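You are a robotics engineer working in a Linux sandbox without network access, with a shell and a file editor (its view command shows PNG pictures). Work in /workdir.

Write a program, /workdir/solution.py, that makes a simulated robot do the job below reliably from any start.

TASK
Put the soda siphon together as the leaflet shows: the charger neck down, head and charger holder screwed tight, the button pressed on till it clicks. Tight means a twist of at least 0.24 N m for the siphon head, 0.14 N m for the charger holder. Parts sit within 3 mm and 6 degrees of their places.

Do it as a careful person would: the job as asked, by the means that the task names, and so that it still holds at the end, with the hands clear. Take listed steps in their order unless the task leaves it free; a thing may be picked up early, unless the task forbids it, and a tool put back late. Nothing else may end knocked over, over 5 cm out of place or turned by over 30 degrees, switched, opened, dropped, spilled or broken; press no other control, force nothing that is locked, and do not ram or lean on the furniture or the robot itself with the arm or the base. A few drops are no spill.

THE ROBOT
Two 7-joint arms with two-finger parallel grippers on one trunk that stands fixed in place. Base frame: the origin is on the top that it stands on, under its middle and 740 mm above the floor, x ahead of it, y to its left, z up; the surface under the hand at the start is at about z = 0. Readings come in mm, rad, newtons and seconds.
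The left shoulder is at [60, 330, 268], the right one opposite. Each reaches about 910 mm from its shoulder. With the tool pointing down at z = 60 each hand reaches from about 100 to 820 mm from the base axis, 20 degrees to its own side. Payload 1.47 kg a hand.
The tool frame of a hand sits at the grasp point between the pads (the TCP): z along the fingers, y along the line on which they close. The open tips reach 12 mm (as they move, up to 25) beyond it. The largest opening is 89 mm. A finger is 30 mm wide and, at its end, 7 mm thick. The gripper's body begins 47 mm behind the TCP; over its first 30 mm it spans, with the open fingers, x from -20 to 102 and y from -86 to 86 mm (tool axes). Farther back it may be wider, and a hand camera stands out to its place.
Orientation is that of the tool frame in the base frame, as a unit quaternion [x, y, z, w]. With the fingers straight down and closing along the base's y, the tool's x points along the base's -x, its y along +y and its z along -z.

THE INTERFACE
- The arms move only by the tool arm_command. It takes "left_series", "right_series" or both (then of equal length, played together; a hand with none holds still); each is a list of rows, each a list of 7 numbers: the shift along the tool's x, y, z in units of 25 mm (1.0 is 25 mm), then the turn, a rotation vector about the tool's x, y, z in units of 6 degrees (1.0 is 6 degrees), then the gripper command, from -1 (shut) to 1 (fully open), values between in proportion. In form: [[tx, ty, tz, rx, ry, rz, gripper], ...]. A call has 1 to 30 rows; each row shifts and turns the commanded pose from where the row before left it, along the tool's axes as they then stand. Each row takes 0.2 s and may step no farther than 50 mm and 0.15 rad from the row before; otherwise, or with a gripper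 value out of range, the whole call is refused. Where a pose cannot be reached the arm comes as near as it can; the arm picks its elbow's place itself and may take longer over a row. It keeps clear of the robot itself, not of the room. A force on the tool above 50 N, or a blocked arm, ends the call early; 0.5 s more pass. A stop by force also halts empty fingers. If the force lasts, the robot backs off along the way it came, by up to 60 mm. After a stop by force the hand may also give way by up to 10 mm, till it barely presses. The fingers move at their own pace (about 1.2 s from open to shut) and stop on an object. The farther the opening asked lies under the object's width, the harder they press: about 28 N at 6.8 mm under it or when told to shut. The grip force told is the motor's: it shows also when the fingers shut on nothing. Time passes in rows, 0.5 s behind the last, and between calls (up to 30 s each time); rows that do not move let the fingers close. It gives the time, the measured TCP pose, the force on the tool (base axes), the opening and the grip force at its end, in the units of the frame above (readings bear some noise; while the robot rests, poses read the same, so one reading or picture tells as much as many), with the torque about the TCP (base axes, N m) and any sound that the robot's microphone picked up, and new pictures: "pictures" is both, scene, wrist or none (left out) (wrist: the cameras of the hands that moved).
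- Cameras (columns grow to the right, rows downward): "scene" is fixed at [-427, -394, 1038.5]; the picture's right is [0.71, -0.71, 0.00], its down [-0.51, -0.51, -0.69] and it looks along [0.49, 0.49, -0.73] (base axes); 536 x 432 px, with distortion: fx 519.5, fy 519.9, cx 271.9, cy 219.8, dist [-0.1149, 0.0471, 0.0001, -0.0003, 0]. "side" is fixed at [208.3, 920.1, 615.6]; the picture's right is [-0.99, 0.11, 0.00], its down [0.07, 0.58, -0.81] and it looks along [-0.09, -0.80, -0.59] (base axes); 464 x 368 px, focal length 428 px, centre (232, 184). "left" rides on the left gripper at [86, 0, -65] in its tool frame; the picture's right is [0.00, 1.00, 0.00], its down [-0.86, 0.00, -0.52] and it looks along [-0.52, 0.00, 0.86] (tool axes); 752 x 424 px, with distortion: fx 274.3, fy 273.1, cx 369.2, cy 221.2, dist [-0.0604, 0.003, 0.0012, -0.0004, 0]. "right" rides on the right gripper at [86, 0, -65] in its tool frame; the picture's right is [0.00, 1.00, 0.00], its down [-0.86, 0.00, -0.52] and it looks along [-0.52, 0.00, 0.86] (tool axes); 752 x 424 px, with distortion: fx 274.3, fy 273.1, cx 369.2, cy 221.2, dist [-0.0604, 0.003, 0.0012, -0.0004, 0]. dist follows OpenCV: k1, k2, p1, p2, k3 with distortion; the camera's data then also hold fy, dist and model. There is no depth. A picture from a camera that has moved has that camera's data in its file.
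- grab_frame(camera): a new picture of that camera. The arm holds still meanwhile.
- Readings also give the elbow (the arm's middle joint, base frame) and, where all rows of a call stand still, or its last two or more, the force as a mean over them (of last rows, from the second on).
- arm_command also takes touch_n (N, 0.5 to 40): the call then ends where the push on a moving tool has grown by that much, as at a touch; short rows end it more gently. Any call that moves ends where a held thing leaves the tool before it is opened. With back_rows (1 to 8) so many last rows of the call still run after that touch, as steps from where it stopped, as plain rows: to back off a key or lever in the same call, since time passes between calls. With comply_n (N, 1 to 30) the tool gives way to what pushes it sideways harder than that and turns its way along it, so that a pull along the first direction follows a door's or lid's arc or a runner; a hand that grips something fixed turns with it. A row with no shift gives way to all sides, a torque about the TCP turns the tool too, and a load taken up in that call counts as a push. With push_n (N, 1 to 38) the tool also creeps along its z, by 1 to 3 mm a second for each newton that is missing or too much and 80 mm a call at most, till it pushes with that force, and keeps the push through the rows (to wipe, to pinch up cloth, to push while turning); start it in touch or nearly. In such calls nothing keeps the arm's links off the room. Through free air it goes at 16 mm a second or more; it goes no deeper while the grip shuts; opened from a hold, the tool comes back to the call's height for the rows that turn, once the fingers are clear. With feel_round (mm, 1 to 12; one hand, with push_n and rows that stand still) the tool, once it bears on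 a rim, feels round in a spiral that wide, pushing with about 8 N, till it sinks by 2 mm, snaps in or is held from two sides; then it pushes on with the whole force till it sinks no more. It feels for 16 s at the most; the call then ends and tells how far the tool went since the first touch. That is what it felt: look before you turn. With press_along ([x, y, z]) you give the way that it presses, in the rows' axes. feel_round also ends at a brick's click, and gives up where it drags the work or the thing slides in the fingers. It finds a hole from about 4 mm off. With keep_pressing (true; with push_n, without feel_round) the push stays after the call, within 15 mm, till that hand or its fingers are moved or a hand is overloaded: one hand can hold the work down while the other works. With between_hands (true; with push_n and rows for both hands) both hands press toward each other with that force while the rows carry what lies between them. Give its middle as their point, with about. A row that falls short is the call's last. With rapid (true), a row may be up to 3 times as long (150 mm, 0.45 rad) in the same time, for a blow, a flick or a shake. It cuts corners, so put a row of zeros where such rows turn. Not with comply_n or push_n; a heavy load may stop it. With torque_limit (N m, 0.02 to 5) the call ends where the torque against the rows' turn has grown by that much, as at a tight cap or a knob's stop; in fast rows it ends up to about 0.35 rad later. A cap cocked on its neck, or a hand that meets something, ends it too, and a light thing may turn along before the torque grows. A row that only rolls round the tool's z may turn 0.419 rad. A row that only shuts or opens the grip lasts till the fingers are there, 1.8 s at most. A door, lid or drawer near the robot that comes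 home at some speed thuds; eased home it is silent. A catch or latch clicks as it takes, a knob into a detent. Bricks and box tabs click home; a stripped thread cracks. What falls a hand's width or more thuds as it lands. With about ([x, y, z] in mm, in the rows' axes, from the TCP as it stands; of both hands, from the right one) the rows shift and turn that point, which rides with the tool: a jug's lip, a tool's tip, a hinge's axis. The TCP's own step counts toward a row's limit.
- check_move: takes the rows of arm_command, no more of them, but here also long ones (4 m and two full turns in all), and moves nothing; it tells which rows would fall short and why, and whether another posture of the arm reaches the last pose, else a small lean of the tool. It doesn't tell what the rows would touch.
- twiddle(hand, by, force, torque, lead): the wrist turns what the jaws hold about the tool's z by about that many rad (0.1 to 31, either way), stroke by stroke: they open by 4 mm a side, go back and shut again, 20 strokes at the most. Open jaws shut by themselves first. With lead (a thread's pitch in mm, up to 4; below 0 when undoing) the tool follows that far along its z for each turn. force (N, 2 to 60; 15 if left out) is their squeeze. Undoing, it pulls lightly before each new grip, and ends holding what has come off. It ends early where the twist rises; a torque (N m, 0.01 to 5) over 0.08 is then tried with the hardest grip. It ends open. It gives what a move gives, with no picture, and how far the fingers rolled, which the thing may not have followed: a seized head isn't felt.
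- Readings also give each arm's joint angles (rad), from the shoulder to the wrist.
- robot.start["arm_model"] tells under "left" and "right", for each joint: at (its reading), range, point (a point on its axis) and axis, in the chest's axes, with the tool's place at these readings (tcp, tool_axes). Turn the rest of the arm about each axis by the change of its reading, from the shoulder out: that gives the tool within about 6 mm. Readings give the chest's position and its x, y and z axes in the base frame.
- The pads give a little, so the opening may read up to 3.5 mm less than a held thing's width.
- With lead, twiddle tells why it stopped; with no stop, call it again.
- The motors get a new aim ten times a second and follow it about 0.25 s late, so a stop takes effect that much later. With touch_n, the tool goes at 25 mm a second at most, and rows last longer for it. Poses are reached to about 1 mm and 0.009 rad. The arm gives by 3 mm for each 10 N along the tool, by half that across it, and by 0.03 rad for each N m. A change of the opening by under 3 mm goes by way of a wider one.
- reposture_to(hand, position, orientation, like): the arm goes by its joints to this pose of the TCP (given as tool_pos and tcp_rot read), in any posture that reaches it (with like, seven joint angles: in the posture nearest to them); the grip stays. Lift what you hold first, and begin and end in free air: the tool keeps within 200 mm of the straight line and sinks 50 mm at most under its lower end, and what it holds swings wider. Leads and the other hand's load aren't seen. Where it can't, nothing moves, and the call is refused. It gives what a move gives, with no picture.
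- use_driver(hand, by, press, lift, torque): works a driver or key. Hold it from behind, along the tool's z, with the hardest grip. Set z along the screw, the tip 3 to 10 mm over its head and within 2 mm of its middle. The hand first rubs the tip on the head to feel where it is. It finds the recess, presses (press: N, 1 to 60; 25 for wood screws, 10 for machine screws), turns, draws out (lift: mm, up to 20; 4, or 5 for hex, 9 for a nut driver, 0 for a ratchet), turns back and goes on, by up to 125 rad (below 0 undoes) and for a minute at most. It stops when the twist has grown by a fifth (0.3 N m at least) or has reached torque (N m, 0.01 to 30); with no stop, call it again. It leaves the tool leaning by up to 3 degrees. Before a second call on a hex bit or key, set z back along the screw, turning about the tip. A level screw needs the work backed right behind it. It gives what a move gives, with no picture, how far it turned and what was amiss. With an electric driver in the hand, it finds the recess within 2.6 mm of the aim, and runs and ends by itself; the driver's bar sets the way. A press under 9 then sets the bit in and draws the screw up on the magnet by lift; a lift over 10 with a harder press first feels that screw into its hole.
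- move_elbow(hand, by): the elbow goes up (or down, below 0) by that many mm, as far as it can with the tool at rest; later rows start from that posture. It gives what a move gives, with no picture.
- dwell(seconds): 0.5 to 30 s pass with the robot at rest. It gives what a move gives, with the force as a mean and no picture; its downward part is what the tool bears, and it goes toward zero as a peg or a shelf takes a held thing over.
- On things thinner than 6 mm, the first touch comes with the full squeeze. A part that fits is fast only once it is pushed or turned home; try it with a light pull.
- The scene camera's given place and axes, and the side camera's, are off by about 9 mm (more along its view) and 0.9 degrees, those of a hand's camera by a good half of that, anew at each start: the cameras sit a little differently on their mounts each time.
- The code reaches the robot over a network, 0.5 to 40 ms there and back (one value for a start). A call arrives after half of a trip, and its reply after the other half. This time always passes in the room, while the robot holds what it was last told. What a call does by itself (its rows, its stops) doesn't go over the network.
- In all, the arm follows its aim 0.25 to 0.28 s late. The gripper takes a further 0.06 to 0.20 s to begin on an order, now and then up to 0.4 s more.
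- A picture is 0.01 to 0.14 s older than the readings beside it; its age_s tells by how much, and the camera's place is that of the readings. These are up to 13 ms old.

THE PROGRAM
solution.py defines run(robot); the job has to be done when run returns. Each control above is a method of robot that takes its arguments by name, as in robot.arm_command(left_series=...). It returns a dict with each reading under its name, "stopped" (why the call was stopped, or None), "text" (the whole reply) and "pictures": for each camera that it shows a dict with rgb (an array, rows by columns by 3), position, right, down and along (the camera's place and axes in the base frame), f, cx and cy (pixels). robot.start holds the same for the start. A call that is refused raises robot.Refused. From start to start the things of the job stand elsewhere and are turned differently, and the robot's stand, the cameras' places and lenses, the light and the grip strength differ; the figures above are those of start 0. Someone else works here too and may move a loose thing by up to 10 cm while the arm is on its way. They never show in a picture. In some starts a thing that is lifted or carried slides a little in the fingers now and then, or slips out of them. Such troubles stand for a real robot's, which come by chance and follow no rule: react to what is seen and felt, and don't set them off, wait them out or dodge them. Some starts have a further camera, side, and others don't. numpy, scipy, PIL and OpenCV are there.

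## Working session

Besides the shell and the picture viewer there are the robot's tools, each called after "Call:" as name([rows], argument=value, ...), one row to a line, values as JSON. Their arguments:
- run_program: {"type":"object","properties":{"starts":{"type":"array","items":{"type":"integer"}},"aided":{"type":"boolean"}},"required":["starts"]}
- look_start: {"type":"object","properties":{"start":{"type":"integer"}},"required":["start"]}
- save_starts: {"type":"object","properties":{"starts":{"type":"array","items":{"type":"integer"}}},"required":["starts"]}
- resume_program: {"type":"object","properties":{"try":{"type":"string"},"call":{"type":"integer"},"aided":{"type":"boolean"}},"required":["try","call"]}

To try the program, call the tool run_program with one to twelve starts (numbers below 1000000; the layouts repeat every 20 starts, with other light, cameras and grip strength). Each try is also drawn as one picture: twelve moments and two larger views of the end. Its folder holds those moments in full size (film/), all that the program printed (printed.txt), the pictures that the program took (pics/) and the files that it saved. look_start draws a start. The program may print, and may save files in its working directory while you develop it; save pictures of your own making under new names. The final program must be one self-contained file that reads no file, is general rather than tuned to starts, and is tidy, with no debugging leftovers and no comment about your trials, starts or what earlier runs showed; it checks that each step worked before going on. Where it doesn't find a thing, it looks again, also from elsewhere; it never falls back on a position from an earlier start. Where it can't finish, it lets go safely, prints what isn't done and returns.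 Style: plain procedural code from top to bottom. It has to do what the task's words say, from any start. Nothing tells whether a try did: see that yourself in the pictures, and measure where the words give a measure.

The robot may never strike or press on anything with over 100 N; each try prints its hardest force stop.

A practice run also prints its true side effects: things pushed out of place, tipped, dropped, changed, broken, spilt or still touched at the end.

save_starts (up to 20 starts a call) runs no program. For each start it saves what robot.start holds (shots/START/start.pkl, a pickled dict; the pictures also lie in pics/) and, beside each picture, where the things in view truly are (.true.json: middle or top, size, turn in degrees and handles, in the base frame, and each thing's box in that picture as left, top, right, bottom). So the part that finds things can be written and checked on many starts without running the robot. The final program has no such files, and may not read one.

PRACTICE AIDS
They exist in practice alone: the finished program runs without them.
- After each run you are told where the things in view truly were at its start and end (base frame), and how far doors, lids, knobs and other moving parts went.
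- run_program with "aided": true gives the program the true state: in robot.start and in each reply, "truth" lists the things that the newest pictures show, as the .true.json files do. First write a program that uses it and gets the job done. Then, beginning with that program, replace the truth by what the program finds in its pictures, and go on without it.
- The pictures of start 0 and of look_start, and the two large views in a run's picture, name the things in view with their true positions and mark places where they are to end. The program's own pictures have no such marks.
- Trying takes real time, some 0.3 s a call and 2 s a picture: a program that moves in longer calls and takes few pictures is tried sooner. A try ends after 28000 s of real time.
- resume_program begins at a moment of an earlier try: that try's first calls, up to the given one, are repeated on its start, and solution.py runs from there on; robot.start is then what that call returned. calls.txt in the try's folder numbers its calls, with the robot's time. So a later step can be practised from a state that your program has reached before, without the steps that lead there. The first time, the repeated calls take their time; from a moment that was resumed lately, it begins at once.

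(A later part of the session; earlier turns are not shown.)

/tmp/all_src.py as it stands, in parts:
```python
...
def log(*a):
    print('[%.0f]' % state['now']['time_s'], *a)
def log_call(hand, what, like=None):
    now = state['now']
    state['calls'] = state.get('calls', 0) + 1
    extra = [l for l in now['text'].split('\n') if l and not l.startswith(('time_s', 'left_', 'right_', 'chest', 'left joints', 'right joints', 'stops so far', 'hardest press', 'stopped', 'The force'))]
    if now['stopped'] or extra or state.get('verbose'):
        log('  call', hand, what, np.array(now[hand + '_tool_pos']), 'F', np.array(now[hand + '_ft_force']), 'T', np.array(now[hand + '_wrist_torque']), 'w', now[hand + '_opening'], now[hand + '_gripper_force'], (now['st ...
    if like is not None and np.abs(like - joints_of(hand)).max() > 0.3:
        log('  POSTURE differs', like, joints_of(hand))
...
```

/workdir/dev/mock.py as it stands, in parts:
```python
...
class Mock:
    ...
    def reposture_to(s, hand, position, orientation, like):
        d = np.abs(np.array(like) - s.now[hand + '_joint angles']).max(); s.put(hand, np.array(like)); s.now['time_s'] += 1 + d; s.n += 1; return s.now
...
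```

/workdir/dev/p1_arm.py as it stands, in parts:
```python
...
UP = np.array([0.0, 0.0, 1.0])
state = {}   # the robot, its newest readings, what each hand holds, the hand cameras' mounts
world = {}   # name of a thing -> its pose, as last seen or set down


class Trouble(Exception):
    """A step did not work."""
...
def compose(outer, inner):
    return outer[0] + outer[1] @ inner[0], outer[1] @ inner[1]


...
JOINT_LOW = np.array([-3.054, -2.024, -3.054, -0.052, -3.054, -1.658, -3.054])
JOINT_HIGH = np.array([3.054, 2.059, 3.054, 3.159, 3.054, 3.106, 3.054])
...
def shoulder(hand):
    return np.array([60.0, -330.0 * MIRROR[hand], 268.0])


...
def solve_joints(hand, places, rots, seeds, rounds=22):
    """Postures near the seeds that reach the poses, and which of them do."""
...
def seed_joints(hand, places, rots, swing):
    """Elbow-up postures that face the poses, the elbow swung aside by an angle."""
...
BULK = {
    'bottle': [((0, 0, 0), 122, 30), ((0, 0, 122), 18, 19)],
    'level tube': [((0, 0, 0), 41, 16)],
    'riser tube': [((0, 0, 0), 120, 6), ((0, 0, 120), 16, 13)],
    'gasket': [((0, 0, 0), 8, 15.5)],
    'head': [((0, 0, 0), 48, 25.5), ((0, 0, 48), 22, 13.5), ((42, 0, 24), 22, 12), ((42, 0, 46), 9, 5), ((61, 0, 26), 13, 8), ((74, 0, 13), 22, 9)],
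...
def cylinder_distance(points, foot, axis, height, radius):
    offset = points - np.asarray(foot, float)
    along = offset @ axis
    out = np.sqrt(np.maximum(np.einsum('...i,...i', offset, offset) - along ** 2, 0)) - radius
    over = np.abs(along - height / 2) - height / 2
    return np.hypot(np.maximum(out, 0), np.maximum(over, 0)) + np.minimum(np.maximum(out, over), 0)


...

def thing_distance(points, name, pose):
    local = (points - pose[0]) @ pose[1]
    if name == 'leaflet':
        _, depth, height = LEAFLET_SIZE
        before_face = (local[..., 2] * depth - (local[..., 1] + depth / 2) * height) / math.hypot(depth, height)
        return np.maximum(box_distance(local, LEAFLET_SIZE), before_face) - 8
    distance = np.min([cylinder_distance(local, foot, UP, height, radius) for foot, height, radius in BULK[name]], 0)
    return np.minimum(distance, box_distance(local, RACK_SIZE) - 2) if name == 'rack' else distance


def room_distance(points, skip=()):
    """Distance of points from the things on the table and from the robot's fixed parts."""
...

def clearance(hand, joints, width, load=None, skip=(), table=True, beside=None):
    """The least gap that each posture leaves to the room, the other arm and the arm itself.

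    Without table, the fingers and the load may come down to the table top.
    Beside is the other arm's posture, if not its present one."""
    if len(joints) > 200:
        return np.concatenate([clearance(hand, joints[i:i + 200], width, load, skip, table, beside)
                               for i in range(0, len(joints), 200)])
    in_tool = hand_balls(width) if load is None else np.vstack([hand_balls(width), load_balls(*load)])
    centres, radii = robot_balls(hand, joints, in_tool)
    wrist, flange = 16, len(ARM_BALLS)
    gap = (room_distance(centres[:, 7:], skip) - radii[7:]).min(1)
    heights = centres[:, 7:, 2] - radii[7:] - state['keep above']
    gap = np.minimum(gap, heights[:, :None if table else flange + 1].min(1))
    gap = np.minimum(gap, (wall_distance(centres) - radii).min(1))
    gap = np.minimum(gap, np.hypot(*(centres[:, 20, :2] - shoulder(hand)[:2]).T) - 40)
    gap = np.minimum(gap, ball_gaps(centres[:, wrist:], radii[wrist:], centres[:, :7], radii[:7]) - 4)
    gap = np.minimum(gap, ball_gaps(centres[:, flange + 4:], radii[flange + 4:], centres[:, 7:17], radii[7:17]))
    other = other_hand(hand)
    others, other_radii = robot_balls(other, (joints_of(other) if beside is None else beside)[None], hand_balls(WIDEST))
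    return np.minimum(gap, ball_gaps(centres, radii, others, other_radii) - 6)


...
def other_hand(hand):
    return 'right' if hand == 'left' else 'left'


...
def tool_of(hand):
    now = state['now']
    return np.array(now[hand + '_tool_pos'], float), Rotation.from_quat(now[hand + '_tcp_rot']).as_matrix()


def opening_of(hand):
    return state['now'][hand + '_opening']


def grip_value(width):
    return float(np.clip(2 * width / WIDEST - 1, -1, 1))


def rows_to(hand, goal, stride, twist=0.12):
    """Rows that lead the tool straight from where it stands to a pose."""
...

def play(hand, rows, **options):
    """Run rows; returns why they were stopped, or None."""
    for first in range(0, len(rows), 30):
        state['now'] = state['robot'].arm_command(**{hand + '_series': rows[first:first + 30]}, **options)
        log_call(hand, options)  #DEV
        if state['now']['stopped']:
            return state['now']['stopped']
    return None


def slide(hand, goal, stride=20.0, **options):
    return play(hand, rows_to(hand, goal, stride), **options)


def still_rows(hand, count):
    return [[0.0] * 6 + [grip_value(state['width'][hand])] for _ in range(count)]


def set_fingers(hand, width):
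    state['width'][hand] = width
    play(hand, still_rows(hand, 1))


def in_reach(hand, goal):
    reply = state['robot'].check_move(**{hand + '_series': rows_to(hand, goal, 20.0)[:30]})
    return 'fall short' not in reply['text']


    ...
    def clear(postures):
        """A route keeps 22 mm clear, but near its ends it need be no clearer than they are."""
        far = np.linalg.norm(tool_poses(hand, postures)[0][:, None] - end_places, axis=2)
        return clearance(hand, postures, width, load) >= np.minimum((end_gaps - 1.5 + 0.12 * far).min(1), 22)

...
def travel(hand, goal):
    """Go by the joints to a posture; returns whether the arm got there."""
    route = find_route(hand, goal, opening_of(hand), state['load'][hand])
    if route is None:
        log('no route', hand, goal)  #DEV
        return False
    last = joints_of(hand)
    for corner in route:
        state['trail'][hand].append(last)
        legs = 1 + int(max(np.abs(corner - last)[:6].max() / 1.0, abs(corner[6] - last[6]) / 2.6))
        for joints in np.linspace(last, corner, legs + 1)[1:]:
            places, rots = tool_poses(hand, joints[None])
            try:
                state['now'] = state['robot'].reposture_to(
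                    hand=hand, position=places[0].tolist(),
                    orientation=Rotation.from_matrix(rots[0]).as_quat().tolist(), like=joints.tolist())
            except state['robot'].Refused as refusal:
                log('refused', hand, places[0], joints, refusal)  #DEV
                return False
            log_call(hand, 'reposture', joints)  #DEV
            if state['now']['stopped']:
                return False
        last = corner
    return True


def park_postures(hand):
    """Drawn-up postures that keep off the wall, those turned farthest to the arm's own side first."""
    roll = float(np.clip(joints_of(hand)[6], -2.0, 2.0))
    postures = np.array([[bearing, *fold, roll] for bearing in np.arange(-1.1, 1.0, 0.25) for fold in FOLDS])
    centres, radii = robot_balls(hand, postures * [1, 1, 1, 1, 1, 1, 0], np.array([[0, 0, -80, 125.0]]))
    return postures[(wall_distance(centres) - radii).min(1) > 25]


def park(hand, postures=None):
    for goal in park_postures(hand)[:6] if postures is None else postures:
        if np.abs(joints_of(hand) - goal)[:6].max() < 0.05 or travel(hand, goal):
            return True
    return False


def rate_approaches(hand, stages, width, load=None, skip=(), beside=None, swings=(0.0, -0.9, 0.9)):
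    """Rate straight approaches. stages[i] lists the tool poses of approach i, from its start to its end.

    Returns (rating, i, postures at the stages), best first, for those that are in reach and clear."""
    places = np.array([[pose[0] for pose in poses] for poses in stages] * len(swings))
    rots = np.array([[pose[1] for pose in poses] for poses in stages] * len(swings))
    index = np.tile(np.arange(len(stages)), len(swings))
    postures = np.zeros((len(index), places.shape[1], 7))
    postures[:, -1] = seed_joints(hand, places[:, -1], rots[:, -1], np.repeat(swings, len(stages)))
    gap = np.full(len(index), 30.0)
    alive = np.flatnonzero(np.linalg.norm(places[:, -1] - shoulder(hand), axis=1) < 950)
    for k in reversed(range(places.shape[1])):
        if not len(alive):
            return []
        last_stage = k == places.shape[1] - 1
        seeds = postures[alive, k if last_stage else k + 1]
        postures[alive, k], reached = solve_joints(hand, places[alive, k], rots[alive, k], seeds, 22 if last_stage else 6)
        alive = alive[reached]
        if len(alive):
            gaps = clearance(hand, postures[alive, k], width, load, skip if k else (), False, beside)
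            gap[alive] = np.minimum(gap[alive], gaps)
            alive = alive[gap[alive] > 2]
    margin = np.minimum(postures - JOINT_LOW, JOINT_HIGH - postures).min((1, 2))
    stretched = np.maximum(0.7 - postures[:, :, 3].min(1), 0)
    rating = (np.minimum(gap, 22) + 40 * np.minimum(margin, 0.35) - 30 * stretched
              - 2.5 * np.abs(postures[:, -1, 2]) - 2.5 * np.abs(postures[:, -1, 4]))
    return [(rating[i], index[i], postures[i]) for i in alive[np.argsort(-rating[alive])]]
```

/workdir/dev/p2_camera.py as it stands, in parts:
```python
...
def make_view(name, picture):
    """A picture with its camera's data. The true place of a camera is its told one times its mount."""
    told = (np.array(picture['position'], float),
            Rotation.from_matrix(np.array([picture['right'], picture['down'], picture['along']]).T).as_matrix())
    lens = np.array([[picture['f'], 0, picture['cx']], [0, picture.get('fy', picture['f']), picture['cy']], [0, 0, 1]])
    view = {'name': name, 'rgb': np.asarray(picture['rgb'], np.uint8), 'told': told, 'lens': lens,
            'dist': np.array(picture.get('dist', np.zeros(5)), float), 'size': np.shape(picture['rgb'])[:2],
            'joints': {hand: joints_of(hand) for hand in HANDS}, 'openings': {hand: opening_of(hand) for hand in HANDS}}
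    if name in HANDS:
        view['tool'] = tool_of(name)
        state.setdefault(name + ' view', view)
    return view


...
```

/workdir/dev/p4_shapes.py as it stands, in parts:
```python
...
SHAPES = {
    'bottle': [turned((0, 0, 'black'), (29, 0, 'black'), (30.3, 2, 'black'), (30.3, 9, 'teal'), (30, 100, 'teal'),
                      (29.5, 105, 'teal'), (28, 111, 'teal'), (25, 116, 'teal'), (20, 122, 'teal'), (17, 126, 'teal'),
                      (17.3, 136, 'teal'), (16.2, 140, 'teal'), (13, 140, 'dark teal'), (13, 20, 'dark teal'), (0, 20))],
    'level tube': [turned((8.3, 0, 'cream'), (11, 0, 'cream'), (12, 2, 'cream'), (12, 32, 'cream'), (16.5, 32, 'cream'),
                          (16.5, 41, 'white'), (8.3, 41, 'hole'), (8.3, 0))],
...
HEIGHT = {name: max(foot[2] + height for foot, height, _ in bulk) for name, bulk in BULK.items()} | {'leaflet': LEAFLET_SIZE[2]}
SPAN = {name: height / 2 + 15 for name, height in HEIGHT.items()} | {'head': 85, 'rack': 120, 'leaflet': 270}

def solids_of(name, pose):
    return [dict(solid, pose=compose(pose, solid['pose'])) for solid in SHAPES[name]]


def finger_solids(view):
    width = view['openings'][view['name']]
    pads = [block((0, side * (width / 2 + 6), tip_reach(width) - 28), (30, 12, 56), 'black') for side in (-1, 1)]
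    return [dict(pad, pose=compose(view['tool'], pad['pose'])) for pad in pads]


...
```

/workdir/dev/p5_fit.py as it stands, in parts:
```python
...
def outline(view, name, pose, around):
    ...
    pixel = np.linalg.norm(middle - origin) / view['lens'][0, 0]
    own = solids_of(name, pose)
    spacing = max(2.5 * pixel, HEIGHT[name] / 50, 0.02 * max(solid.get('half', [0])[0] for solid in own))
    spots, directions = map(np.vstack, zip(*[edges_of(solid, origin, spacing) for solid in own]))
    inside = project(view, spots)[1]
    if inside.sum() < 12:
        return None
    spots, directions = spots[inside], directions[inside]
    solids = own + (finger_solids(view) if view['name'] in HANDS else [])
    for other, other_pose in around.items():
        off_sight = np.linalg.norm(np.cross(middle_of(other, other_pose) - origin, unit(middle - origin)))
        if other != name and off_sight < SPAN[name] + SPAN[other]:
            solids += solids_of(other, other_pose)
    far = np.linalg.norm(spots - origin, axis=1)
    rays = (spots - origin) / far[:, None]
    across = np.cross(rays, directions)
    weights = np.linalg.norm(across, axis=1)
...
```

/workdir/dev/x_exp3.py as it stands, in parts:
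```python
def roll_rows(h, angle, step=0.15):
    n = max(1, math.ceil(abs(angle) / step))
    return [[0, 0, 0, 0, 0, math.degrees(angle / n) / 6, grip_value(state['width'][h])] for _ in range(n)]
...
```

Call:
resume_program(try="015_start16", call=102, aided=true)

```text
start 16: the program ran to its end; ended at 249 s after 81 calls; force stops 0; side effects: none; picture: runs/021_start16/film.png
truly, at the start (base frame, mm): siphon bottle middle [254.0, -195.0, 70.0], turned -139.0 degrees; level tube middle [178.0, 162.0, 21.0], turned 145.0 degrees; riser tube middle [226.0, 390.0, 74.0], turned -52.0 degrees; gasket ring middle [66.0, -99.0, 4.0], turned -109.0 degrees; gas charger middle [144.0, 108.0, 32.0], turned -70.0 degrees; siphon head middle [196.0, -407.0, 35.0], turned 29.0 degrees; push button middle [233.0, -117.0, 8.0], turned -48.0 degrees; charger holder middle [169.0, -183.0, 36.0], turned -102.0 degrees; soda siphon leaflet middle [540.0, -30.0, 133.0], turned -78.0 degrees; tube holder middle [226.0, 390.0, 38.0], turned -52.0 degrees
truly, at the end (base frame, mm): siphon bottle middle [261.0, -187.0, 70.0], turned -120.0 degrees; gas charger middle [144.0, 108.0, 32.0], turned -70.0 degrees; siphon head middle [288.0, -185.0, 163.0], turned 6.0 degrees; push button middle [233.0, -117.0, 8.0], turned -48.0 degrees; charger holder middle [169.0, -183.0, 36.0], turned -102.0 degrees; soda siphon leaflet middle [540.0, -30.0, 133.0], turned -78.0 degrees
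6  0.1  0.9] Tz -0.02 bottle [257.0, -190.0] -14 t0 z0.0 n head [242.0, -168.0] 124 t0 z128.0 ['stopped in row 4 (right hand): the torque grew by the amount asked; the commanded pose is now the measured one']
[209] unloaded [ 256.7 -189.7  205.1] q7 -1.70 F [ 0.9 -1.5 -0.2] Tz 0.0  []
[211] open [ 256.7 -189.7  205.1] q7 -1.70 F [ 0.1  0.1 -0.6] Tz 0.0  []
[212] back [ 256.5 -189.7  204.8] q7 -2.39 F [-0.1  0.8 -0.7] Tz 0.0  []
[214] shut [ 256.6 -189.8  204.9] q7 -2.39 F [ 0.1 -0.8 -0.9] Tz -0.02  []
[216] push 8 [ 258.1 -189.4  204.9] q7 -2.39 F [-1.5 -0.8  7.4] Tz 0.04  []
[217]  turn [ 257.8 -188.5  204.5] q7 -2.27 F [0.6 1.  7.2] Tz 0.02  []
[219]  turn [ 258.7 -188.8  204.2] q7 -2.15 F [0.  1.  8.8] Tz 0.12  []
[220]  turn [ 258.4 -188.8  204.3] q7 -2.02 F [ 0.1 -2.6  8.6] Tz 0.09 bottle [259.0, -189.0] -36 t0 z0.0 n head [253.0, -162.0] 103 t0 z128.0 []
[222] push 14 [ 258.9 -188.4  204.3] q7 -2.02 F [-1.4 -3.3 16. ] Tz 0.01  []
[224]  turn [ 259.  -187.8  203.9] q7 -1.89 F [ 1.3 -0.7 14. ] Tz 0.17  []
[225]  turn [ 259.  -187.8  203.8] q7 -1.77 F [-0.4  0.7 13.6] Tz 0.15  []
[227]  turn [ 259.  -187.7  203.7] q7 -1.65 F [-1.3 -1.  13.7] Tz 0.19 bottle [260.0, -188.0] -59 t0 z0.0 n head [265.0, -161.0] 78 t0 z128.0 []
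[228] push 20 [ 259.4 -187.7  203.7] q7 -1.64 F [-3.1 -0.8 19.9] Tz 0.04  []
[230]  turn [ 260.9 -186.9  203.7] q7 -1.52 F [-1.   0.5 19.9] Tz 0.07  []
[232]  turn [ 260.2 -187.5  201.7] q7 -1.39 F [ 1.1 -0.9 18.3] Tz 0.22  []
[233]  turn [ 259.8 -187.8  200.3] q7 -1.27 F [-0.4 -0.4 19.7] Tz 0.15 bottle [260.0, -188.0] -77 t0 z0.0 n head [275.0, -165.0] 57 t0 z128.0 []
[235] push 26 [ 259.5 -187.4  199.4] q7 -1.27 F [-2.3 -2.1 26.1] Tz 0.06  []
[236]  turn [ 260.3 -186.8  199.4] q7 -1.15 F [-0.9 -0.7 27. ] Tz 0.25  []
[238]  turn [ 260.1 -186.6  199.4] q7 -1.02 F [-1.9 -1.8 26. ] Tz 0.26  []
[239]  turn [ 260.5 -186.8  199.3] q7 -0.89 F [-0.9 -2.3 27.3] Tz 0.31 bottle [261.0, -187.0] -98 t0 z0.0 n head [284.0, -173.0] 31 t0 z128.0 []
[241] push 32 [ 260.7 -186.7  199.3] q7 -0.89 F [-3.  -2.5 31.3] Tz 0.12  []
[243]  turn [ 261.3 -186.2  199.3] q7 -0.77 F [ 0.4 -0.9 29.2] Tz 0.3  []
[244]  turn [ 261.2 -186.6  199.2] q7 -0.64 F [-1.  -1.6 30.3] Tz 0.31  []
[246]  turn [ 261.1 -186.2  199.2] q7 -0.52 F [-0.8 -0.9 31.3] Tz 0.36 bottle [261.0, -187.0] -120 t0 z0.0 n head [288.0, -184.0] 6 t0 z128.0 []
[249] end [ 257.3 -189.5  240.7] q7 -0.51 F [0.8 0.5 0.7] Tz 0.02 bottle [261.0, -187.0] -120 t0 z0.0 n head [288.0, -185.0] 6 t0 z128.0 []
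```

```bash
cd /workdir; head -50 runs/021_start16/printed.txt | cut -c1-210
```

```text
[137]    truth siphon bottle [254.0, -194.0, 70.0] -139.0 0 [0.0, 140.0]
[137]    truth siphon head [279.0, -205.0, 172.0] -23.0 0 [137.0, 207.0]
[147] shut [ 254.  -193.8  213.8] q7 -2.51 F [-0.3  0.1  0.7] Tz -0.02  []
[153] stroke [ 254.9 -192.5  211.1] q7 2.09 F [0.8 1.  6.8] Tz 0.04 bottle [255.0, -192.0] 170 t0 z0.0 n head [281.0, -182.0] 21 t0 z135.0 []
[154] unloaded [ 254.8 -192.7  211.1] q7 2.10 F [0.6 1.  4.4] Tz 0.03  []
[156] open [ 254.1 -193.4  209.6] q7 2.10 F [ 0.3 -0.7  0.1] Tz 0.01  []
[160] back [ 254.1 -193.4  209.9] q7 -2.27 F [-0.1  0.2 -0.5] Tz 0.01  []
[162] shut [ 254.6 -192.4  211. ] q7 -2.26 F [-0.4  0.9  0.3] Tz 0.01  []
[168] stroke [ 255.  -191.8  208.1] q7 2.33 F [-0.6  1.4  6.7] Tz 0.01 bottle [255.0, -191.0] 154 t0 z0.0 n head [267.0, -166.0] 66 t0 z132.0 []
[169] unloaded [ 255.2 -192.1  208.1] q7 2.34 F [-0.5  1.4  4.8] Tz -0.01  []
[171] open [ 254.5 -192.4  207.1] q7 2.34 F [-0.7  0.6  0. ] Tz 0.0  []
[174] back [ 254.5 -192.6  207.1] q7 -2.26 F [ 0.1 -1.   0.6] Tz -0.04  []
[176] shut [ 255.3 -191.8  209.1] q7 -2.25 F [0.6 0.9 0.1] Tz 0.02  []
[182] stroke [ 255.2 -190.8  206.4] q7 2.33 F [0.  0.4 7.6] Tz 0.04 bottle [255.0, -190.0] 124 t0 z0.0 n head [246.0, -165.0] 111 t0 z130.0 []
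[184] unloaded [ 255.3 -190.8  206.4] q7 2.33 F [0.3 0.4 2.7] Tz 0.01  []
[186] open [ 255.3 -190.5  206.5] q7 2.33 F [-0.1 -0.5  0. ] Tz -0.01  []
[189] back [ 255.5 -189.9  206.4] q7 -2.26 F [-0.3  0.6 -0.8] Tz -0.04  []
[191] shut [ 254.7 -190.7  206.2] q7 -2.26 F [ 0.2  0.5 -0.4] Tz -0.01  []
[197] stroke [ 255.8 -189.9  203.5] q7 2.32 F [ 1.2 -1.4  8.4] Tz 0.03 bottle [256.0, -190.0] 23 t0 z0.0 n head [230.0, -181.0] 163 t0 z128.0 []
[198] unloaded [ 255.4 -190.3  203.5] q7 2.32 F [1.1 0.5 3. ] Tz -0.02  []
[200] open [ 255.6 -189.8  205.2] q7 2.32 F [ 0.2 -0.6 -0.2] Tz 0.0  []
[203] back [ 255.8 -190.1  205.2] q7 -2.27 F [-0.1  0.6  0.8] Tz 0.01  []
[205] shut [ 255.8 -189.8  205.3] q7 -2.27 F [0.4 1.1 0. ] Tz 0.01  []
[208] stroke [ 256.7 -189.9  205.1] q7 -1.70 F [-1.6  0.1  0.9] Tz -0.02 bottle [257.0, -190.0] -14 t0 z0.0 n head [242.0, -168.0] 124 t0 z128.0 ['stopped in row 4 (right hand): the torque grew by the amount as
[209] unloaded [ 256.7 -189.7  205.1] q7 -1.70 F [ 0.9 -1.5 -0.2] Tz 0.0  []
[211] open [ 256.7 -189.7  205.1] q7 -1.70 F [ 0.1  0.1 -0.6] Tz 0.0  []
[212] back [ 256.5 -189.7  204.8] q7 -2.39 F [-0.1  0.8 -0.7] Tz 0.0  []
[214] shut [ 256.6 -189.8  204.9] q7 -2.39 F [ 0.1 -0.8 -0.9] Tz -0.02  []
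[216] push 8 [ 258.1 -189.4  204.9] q7 -2.39 F [-1.5 -0.8  7.4] Tz 0.04  []
[217]  turn [ 257.8 -188.5  204.5] q7 -2.27 F [0.6 1.  7.2] Tz 0.02  []
[219]  turn [ 258.7 -188.8  204.2] q7 -2.15 F [0.  1.  8.8] Tz 0.12  []
[220]  turn [ 258.4 -188.8  204.3] q7 -2.02 F [ 0.1 -2.6  8.6] Tz 0.09 bottle [259.0, -189.0] -36 t0 z0.0 n head [253.0, -162.0] 103 t0 z128.0 []
[222] push 14 [ 258.9 -188.4  204.3] q7 -2.02 F [-1.4 -3.3 16. ] Tz 0.01  []
[224]  turn [ 259.  -187.8  203.9] q7 -1.89 F [ 1.3 -0.7 14. ] Tz 0.17  []
[225]  turn [ 259.  -187.8  203.8] q7 -1.77 F [-0.4  0.7 13.6] Tz 0.15  []
[227]  turn [ 259.  -187.7  203.7] q7 -1.65 F [-1.3 -1.  13.7] Tz 0.19 bottle [260.0, -188.0] -59 t0 z0.0 n head [265.0, -161.0] 78 t0 z128.0 []
[228] push 20 [ 259.4 -187.7  203.7] q7 -1.64 F [-3.1 -0.8 19.9] Tz 0.04  []
[230]  turn [ 260.9 -186.9  203.7] q7 -1.52 F [-1.   0.5 19.9] Tz 0.07  []
[232]  turn [ 260.2 -187.5  201.7] q7 -1.39 F [ 1.1 -0.9 18.3] Tz 0.22  []
[233]  turn [ 259.8 -187.8  200.3] q7 -1.27 F [-0.4 -0.4 19.7] Tz 0.15 bottle [260.0, -188.0] -77 t0 z0.0 n head [275.0, -165.0] 57 t0 z128.0 []
[235] push 26 [ 259.5 -187.4  199.4] q7 -1.27 F [-2.3 -2.1 26.1] Tz 0.06  []
[236]  turn [ 260.3 -186.8  199.4] q7 -1.15 F [-0.9 -0.7 27. ] Tz 0.25  []
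[238]  turn [ 260.1 -186.6  199.4] q7 -1.02 F [-1.9 -1.8 26. ] Tz 0.26  []
[239]  turn [ 260.5 -186.8  199.3] q7 -0.89 F [-0.9 -2.3 27.3] Tz 0.31 bottle [261.0, -187.0] -98 t0 z0.0 n head [284.0, -173.0] 31 t0 z128.0 []
[241] push 32 [ 260.7 -186.7  199.3] q7 -0.89 F [-3.  -2.5 31.3] Tz 0.12  []
[243]  turn [ 261.3 -186.2  199.3] q7 -0.77 F [ 0.4 -0.9 29.2] Tz 0.3  []
[244]  turn [ 261.2 -186.6  199.2] q7 -0.64 F [-1.  -1.6 30.3] Tz 0.31  []
[246]  turn [ 261.1 -186.2  199.2] q7 -0.52 F [-0.8 -0.9 31.3] Tz 0.36 bottle [261.0, -187.0] -120 t0 z0.0 n head [288.0, -184.0] 6 t0 z128.0 []
[249] end [ 257.3 -189.5  240.7] q7 -0.51 F [0.8 0.5 0.7] Tz 0.02 bottle [261.0, -187.0] -120 t0 z0.0 n head [288.0, -185.0] 6 t0 z128.0 []
```

```bash
cd /workdir
cp -r dev /tmp/dev_bak_ctx3
python - <<'E'
import re
def sub(f,a,b,n=1):
    s=open(f).read(); assert s.count(a)>=1,(f,a); open(f,'w').write(s.replace(a,b) if n==0 else s.replace(a,b,n))
f='/workdir/dev/p1_arm.py'
sub(f,"""world = {}   # name of a thing -> its pose, as last seen or set down
""","""world = {}   # name of a loose thing -> its pose, as last seen or set down
stack = {}   # name of a part that sits on the bottle -> its pose in the bottle's frame
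""")
sub(f,"""def thing_distance(points, name, pose):
    local = (points - pose[0]) @ pose[1]
""","""def pieces_of(name, pose):
    \"\"\"A thing and, for the bottle, the parts that sit on it by now, each with its pose.\"\"\"
    return [(name, pose)] + [(part, compose(pose, place)) for part, place in stack.items() if name == 'bottle']


def thing_distance(points, name, pose):
    local = (points - pose[0]) @ pose[1]
""")
sub(f,"""    distance = np.min([cylinder_distance(local, foot, UP, height, radius) for foot, height, radius in BULK[name]], 0)
""","""    distance = np.min([cylinder_distance(points, place + rot @ foot, rot[:, 2], height, radius)
                       for piece, (place, rot) in pieces_of(name, pose) for foot, height, radius in BULK[piece]], 0)
""")
sub(f,"def clearance(hand, joints, width, load=None, skip=(), table=True, beside=None):","def clearance(hand, joints, width, load=None, near=(), table=True, beside=None):")
sub(f,"""    Without table, the fingers and the load may come down to the table top.
""","""    The things named in near may be all but touched. Without table, so may the table, by fingers and load.
""")
sub(f,"clearance(hand, joints[i:i + 200], width, load, skip, table, beside)","clearance(hand, joints[i:i + 200], width, load, near, table, beside)")
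sub(f,"""    gap = (room_distance(centres[:, 7:], skip) - radii[7:]).min(1)
""","""    gap = (room_distance(centres[:, 7:], near) - radii[7:]).min(1)
    for name in near:
        close = (thing_distance(centres[:, 7:], name, world[name]) - radii[7:]).min(1)
        gap = np.minimum(gap, np.where(close > -2, close + 18, close))
""")
sub(f,"""def play(hand, rows, **options):
    \"\"\"Run rows; returns why they were stopped, or None.\"\"\"
    for first in range(0, len(rows), 30):
        state['now'] = state['robot'].arm_command(**{hand + '_series': rows[first:first + 30]}, **options)
        log_call(hand, options)  #DEV
        if state['now']['stopped']:
            return state['now']['stopped']
    return None


def slide(hand, goal, stride=20.0, **options):
    return play(hand, rows_to(hand, goal, stride), **options)


def still_rows(hand, count):
    return [[0.0] * 6 + [grip_value(state['width'][hand])] for _ in range(count)]


def set_fingers(hand, width):
    state['width'][hand] = width
    play(hand, still_rows(hand, 1))


def in_reach(hand, goal):
    reply = state['robot'].check_move(**{hand + '_series': rows_to(hand, goal, 20.0)[:30]})
    return 'fall short' not in reply['text']
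""","""def roll_rows(hand, angle, step):
    count = max(1, math.ceil(abs(angle) / step))
    return [[0.0] * 5 + [math.degrees(angle / count) / 6, grip_value(state['width'][hand])] for _ in range(count)]


def still_rows(hand, count):
    return [[0.0] * 6 + [grip_value(state['width'][hand])] for _ in range(count)]


def take_reply(hand, reply):
    \"\"\"Note a move's readings and sounds, and whether the hand still has its load. Returns why it was stopped.\"\"\"
    state['now'] = reply
    state['heard'] += ' '.join(line for line in reply['text'].splitlines() if line.startswith('heard'))
    log_call(hand)  #DEV
    if state['load'][hand] and (opening_of(hand) < 4 or 'left the tool' in (reply['stopped'] or '')):
        name, grip = state['load'][hand]
        state['load'][hand], state['last seen'][name] = None, compose(tool_of(hand), grip)[0]
        raise Trouble(f'the {name} left the fingers')
    return reply['stopped']


def play(hand, rows, **options):
    \"\"\"Run rows; returns why they were stopped, or None.\"\"\"
    for first in range(0, len(rows), 30):
        stopped = take_reply(hand, state['robot'].arm_command(**{hand + '_series': rows[first:first + 30]}, **options))
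        if stopped:
            return stopped
    return None


def slide(hand, goal, stride=20.0, within=4.0):
    \"\"\"Move the tool straight through free air, and once or twice more if it ends too far from the goal.\"\"\"
    for _ in range(3):
        if play(hand, rows_to(hand, goal, stride) + still_rows(hand, int(within < 1))):
            raise Trouble(f'the {hand} hand was stopped on its way')
        off = np.linalg.norm(tool_of(hand)[0] - goal[0])
        if off < within or off > 12:
            break
    if off > 5:
        raise Trouble(f'the {hand} hand fell short')


def feel_toward(hand, goal, force, stride=4.0):
    \"\"\"Move the tool straight to a pose, but only till it touches something. Returns whether it did.\"\"\"
    return bool(play(hand, rows_to(hand, goal, stride), touch_n=force))


def set_fingers(hand, width):
    if width != state['width'][hand]:
        state['width'][hand] = width
        play(hand, still_rows(hand, 1))
""")
sub(f,"""                state['now'] = state['robot'].reposture_to(""","""                reply = state['robot'].reposture_to(""")
sub(f,"""            log_call(hand, 'reposture', joints)  #DEV
            if state['now']['stopped']:
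                return False
""","""            if take_reply(hand, reply):
                return False
            log_posture(hand, joints)  #DEV
""")
s=open(f).read()
i=s.index("def rate_approaches(")
s=s[:i]+'''def rate_paths(hand, paths, width, load, near, beside):
    """Rate paths, each a list of tool poses joined by straight moves. The load counts at a path's start only.

    Returns (rating, index, postures), best first, for those that are in reach and clear."""
    swings = (0.0, -0.9, 0.9)
    places = np.array([[pose[0] for pose in path] for path in paths] * len(swings))
    rots = np.array([[pose[1] for pose in path] for path in paths] * len(swings))
    postures = np.zeros((*places.shape[:2], 7))
    postures[:, -1] = seed_joints(hand, places[:, -1], rots[:, -1], np.repeat(swings, len(paths)))
    gap = np.full(len(places), 30.0)
    alive = np.flatnonzero(np.linalg.norm(places[:, -1] - shoulder(hand), axis=1) < 950)
    for k in reversed(range(places.shape[1])):
        if not len(alive):
            return []
        last = k == places.shape[1] - 1
        seeds = postures[alive, k if last else k + 1]
        postures[alive, k], reached = solve_joints(hand, places[alive, k], rots[alive, k], seeds, 22 if last else 6)
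        alive = alive[reached]
        if len(alive):
            gaps = clearance(hand, postures[alive, k], width, None if k else load, near if k else (), False, beside)
            gap[alive] = np.minimum(gap[alive], gaps)
            alive = alive[gap[alive] > 2]
    margin = np.minimum(postures - JOINT_LOW, JOINT_HIGH - postures).min((1, 2))
    stretched = np.maximum(0.7 - postures[:, :, 3].min(1), 0)
    rating = (np.minimum(gap, 22) + 40 * np.minimum(margin, 0.35) - 30 * stretched
              - 2.5 * np.abs(postures[:, -1, 2]) - 2.5 * np.abs(postures[:, -1, 4]))
    return [(rating[i], i % len(paths), postures[i]) for i in alive[np.argsort(-rating[alive])]]


def waiting_posture(hand, choice):
    """Where an arm may wait: from 0, far to its own side, to 1, far to the other."""
    postures = park_postures(hand)
    return postures[round(choice * (len(postures) - 1))]


def best_way(hand, paths, width, near, beside, load=None):
    """The best path for a hand while the other arm has the posture beside, leaving out dead ends; or None."""
    for rating, i, postures in rate_paths(hand, paths, width, load, near, beside) if paths else ():
        if not any(hand == other and np.abs((postures[0] - dead) * [1, 1, 1, 1, 1, 1, 0.15]).max() < 0.25
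                   for other, dead in state['dead ends']):
            return {'rating': rating, 'hand': hand, 'path': paths[i], 'postures': postures, 'width': width, 'beside': beside}
    return None


def best_of(ways):
    return max(filter(None, ways), key=lambda way: way['rating'], default=None)


def set_out(plan, *arguments):
    """Plan a way and bring its hand to the start of it; plan anew where the arms cannot get there."""
    for _ in range(8):
        way = plan(*arguments)
        if way is None:
            break
        hand, other = way['hand'], other_hand(way['hand'])
        log(plan.__name__, arguments[0] if isinstance(arguments[0], str) else '', hand, 'rating %.0f' % way['rating'], way['postures'][0], 'tool z', way['path'][-1][1][:, 2])  #DEV
        if state['load'][hand] is None:
            set_fingers(hand, way['width'])
        if way['beside'] is None or park(other, [way['beside']]) or (park(hand) and park(other, [way['beside']])):
            if travel(hand, way['postures'][0]):
                return way
        state['dead ends'].append((hand, way['postures'][0]))
    raise Trouble('the arms found no way there')
'''
open(f,'w').write(s)

f='/workdir/dev/p2_camera.py'
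sub(f,"""        view['tool'] = tool_of(name)
""","""        view['tool'], view['held'] = tool_of(name), state['load'][name]
""")
f='/workdir/dev/p4_shapes.py'
sub(f,"""    return [dict(solid, pose=compose(pose, solid['pose'])) for solid in SHAPES[name]]""",
"""    return [dict(solid, pose=compose(place, solid['pose'])) for piece, place in pieces_of(name, pose) for solid in SHAPES[piece]]""")
sub(f,"{'head': 85, 'rack': 120, 'leaflet': 270}","{'bottle': 190, 'head': 85, 'rack': 120, 'leaflet': 270}")
sub(f,"""def finger_solids(view):
    width""","""def hand_solids(view, but):
    \"\"\"The fingers of a camera's own hand, and what they hold unless it is the thing named.\"\"\"
    width""")
sub(f,"""    return [dict(pad, pose=compose(view['tool'], pad['pose'])) for pad in pads]""",
"""    held = solids_of(*view['held']) if view['held'] and view['held'][0] != but else []
    return [dict(solid, pose=compose(view['tool'], solid['pose'])) for solid in pads + held]""")
f='/workdir/dev/p5_fit.py'
sub(f,"finger_solids(view)","hand_solids(view, name)")
E
cat /tmp/t10.py; cat /tmp/t12.py
```

```text
import sys,time; sys.path.insert(0,'/workdir/dev')
from off import *
ims=[]
for run in sys.argv[1:]:
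    V,T=load_run(run)
    for v in V:
        n=v['tag']
        if n in SHAPES:
            g=shifted(T[n],[3,-2,0]); t=time.time()
            p,m,a=fit_pose(n,[v],g,level_doubts(4,.1*(n=='head')),T)
            print(run[4:],v['name'][0],n,(p[0]-T[n][0])[:2],'%.2f %.0f %.2fs'%(m,a,time.time()-t))
            sz=200 if n in('bottle','head','riser tube') else 100
            ims.append(draw_fit(v,n,p,T,400//sz,sz))
cv2.imwrite('/workdir/v/a.png',tile(ims,4))
import sys,time; sys.path.insert(0,'/workdir/dev')
from off import *
def yaw(p): return math.atan2(p[1][1,0],p[1][0,0])
def err(n,p,T): return '%.1f'%np.linalg.norm((p[0]-T[n][0])[:2])+('/%.0f°'%(((yaw(p)-yaw(T[n]))*57.3+90)%180-90 if n=='rack' else ((yaw(p)-yaw(T[n]))*57.3+180)%360-180) if n in('head','rack','leaflet') else '') if n in T else '?'
for run in sys.argv[1:]:
    V,T=load_run(run); S=[v for v in V if v['tag'] in('start','survey') and v['name'] in HANDS]
    t=time.time(); world['leaflet']=find_leaflet(S,state['points']); t1=time.time()
    find_standing(list(MARKS),S); t2=time.time()
    p,m=fit_standing('riser tube',S,world['rack'][0]+UP*6,3); world['riser tube']=p
    print(run,'%.1f %.1fs'%(t1-t,t2-t1),'riser %.2f'%m,{n[:7]:err(n,p,T) for n,p in world.items()})
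    print('   ','; '.join(n[:6]+' '+' '.join('%s%.2f+%.2f'%('*' if np.linalg.norm(p[0]-T[n][0])<8 else '',m,l) for k,l,m,p,f in state['cands'] if k==n) for n in MARKS if n in T and n!='rack'))
```

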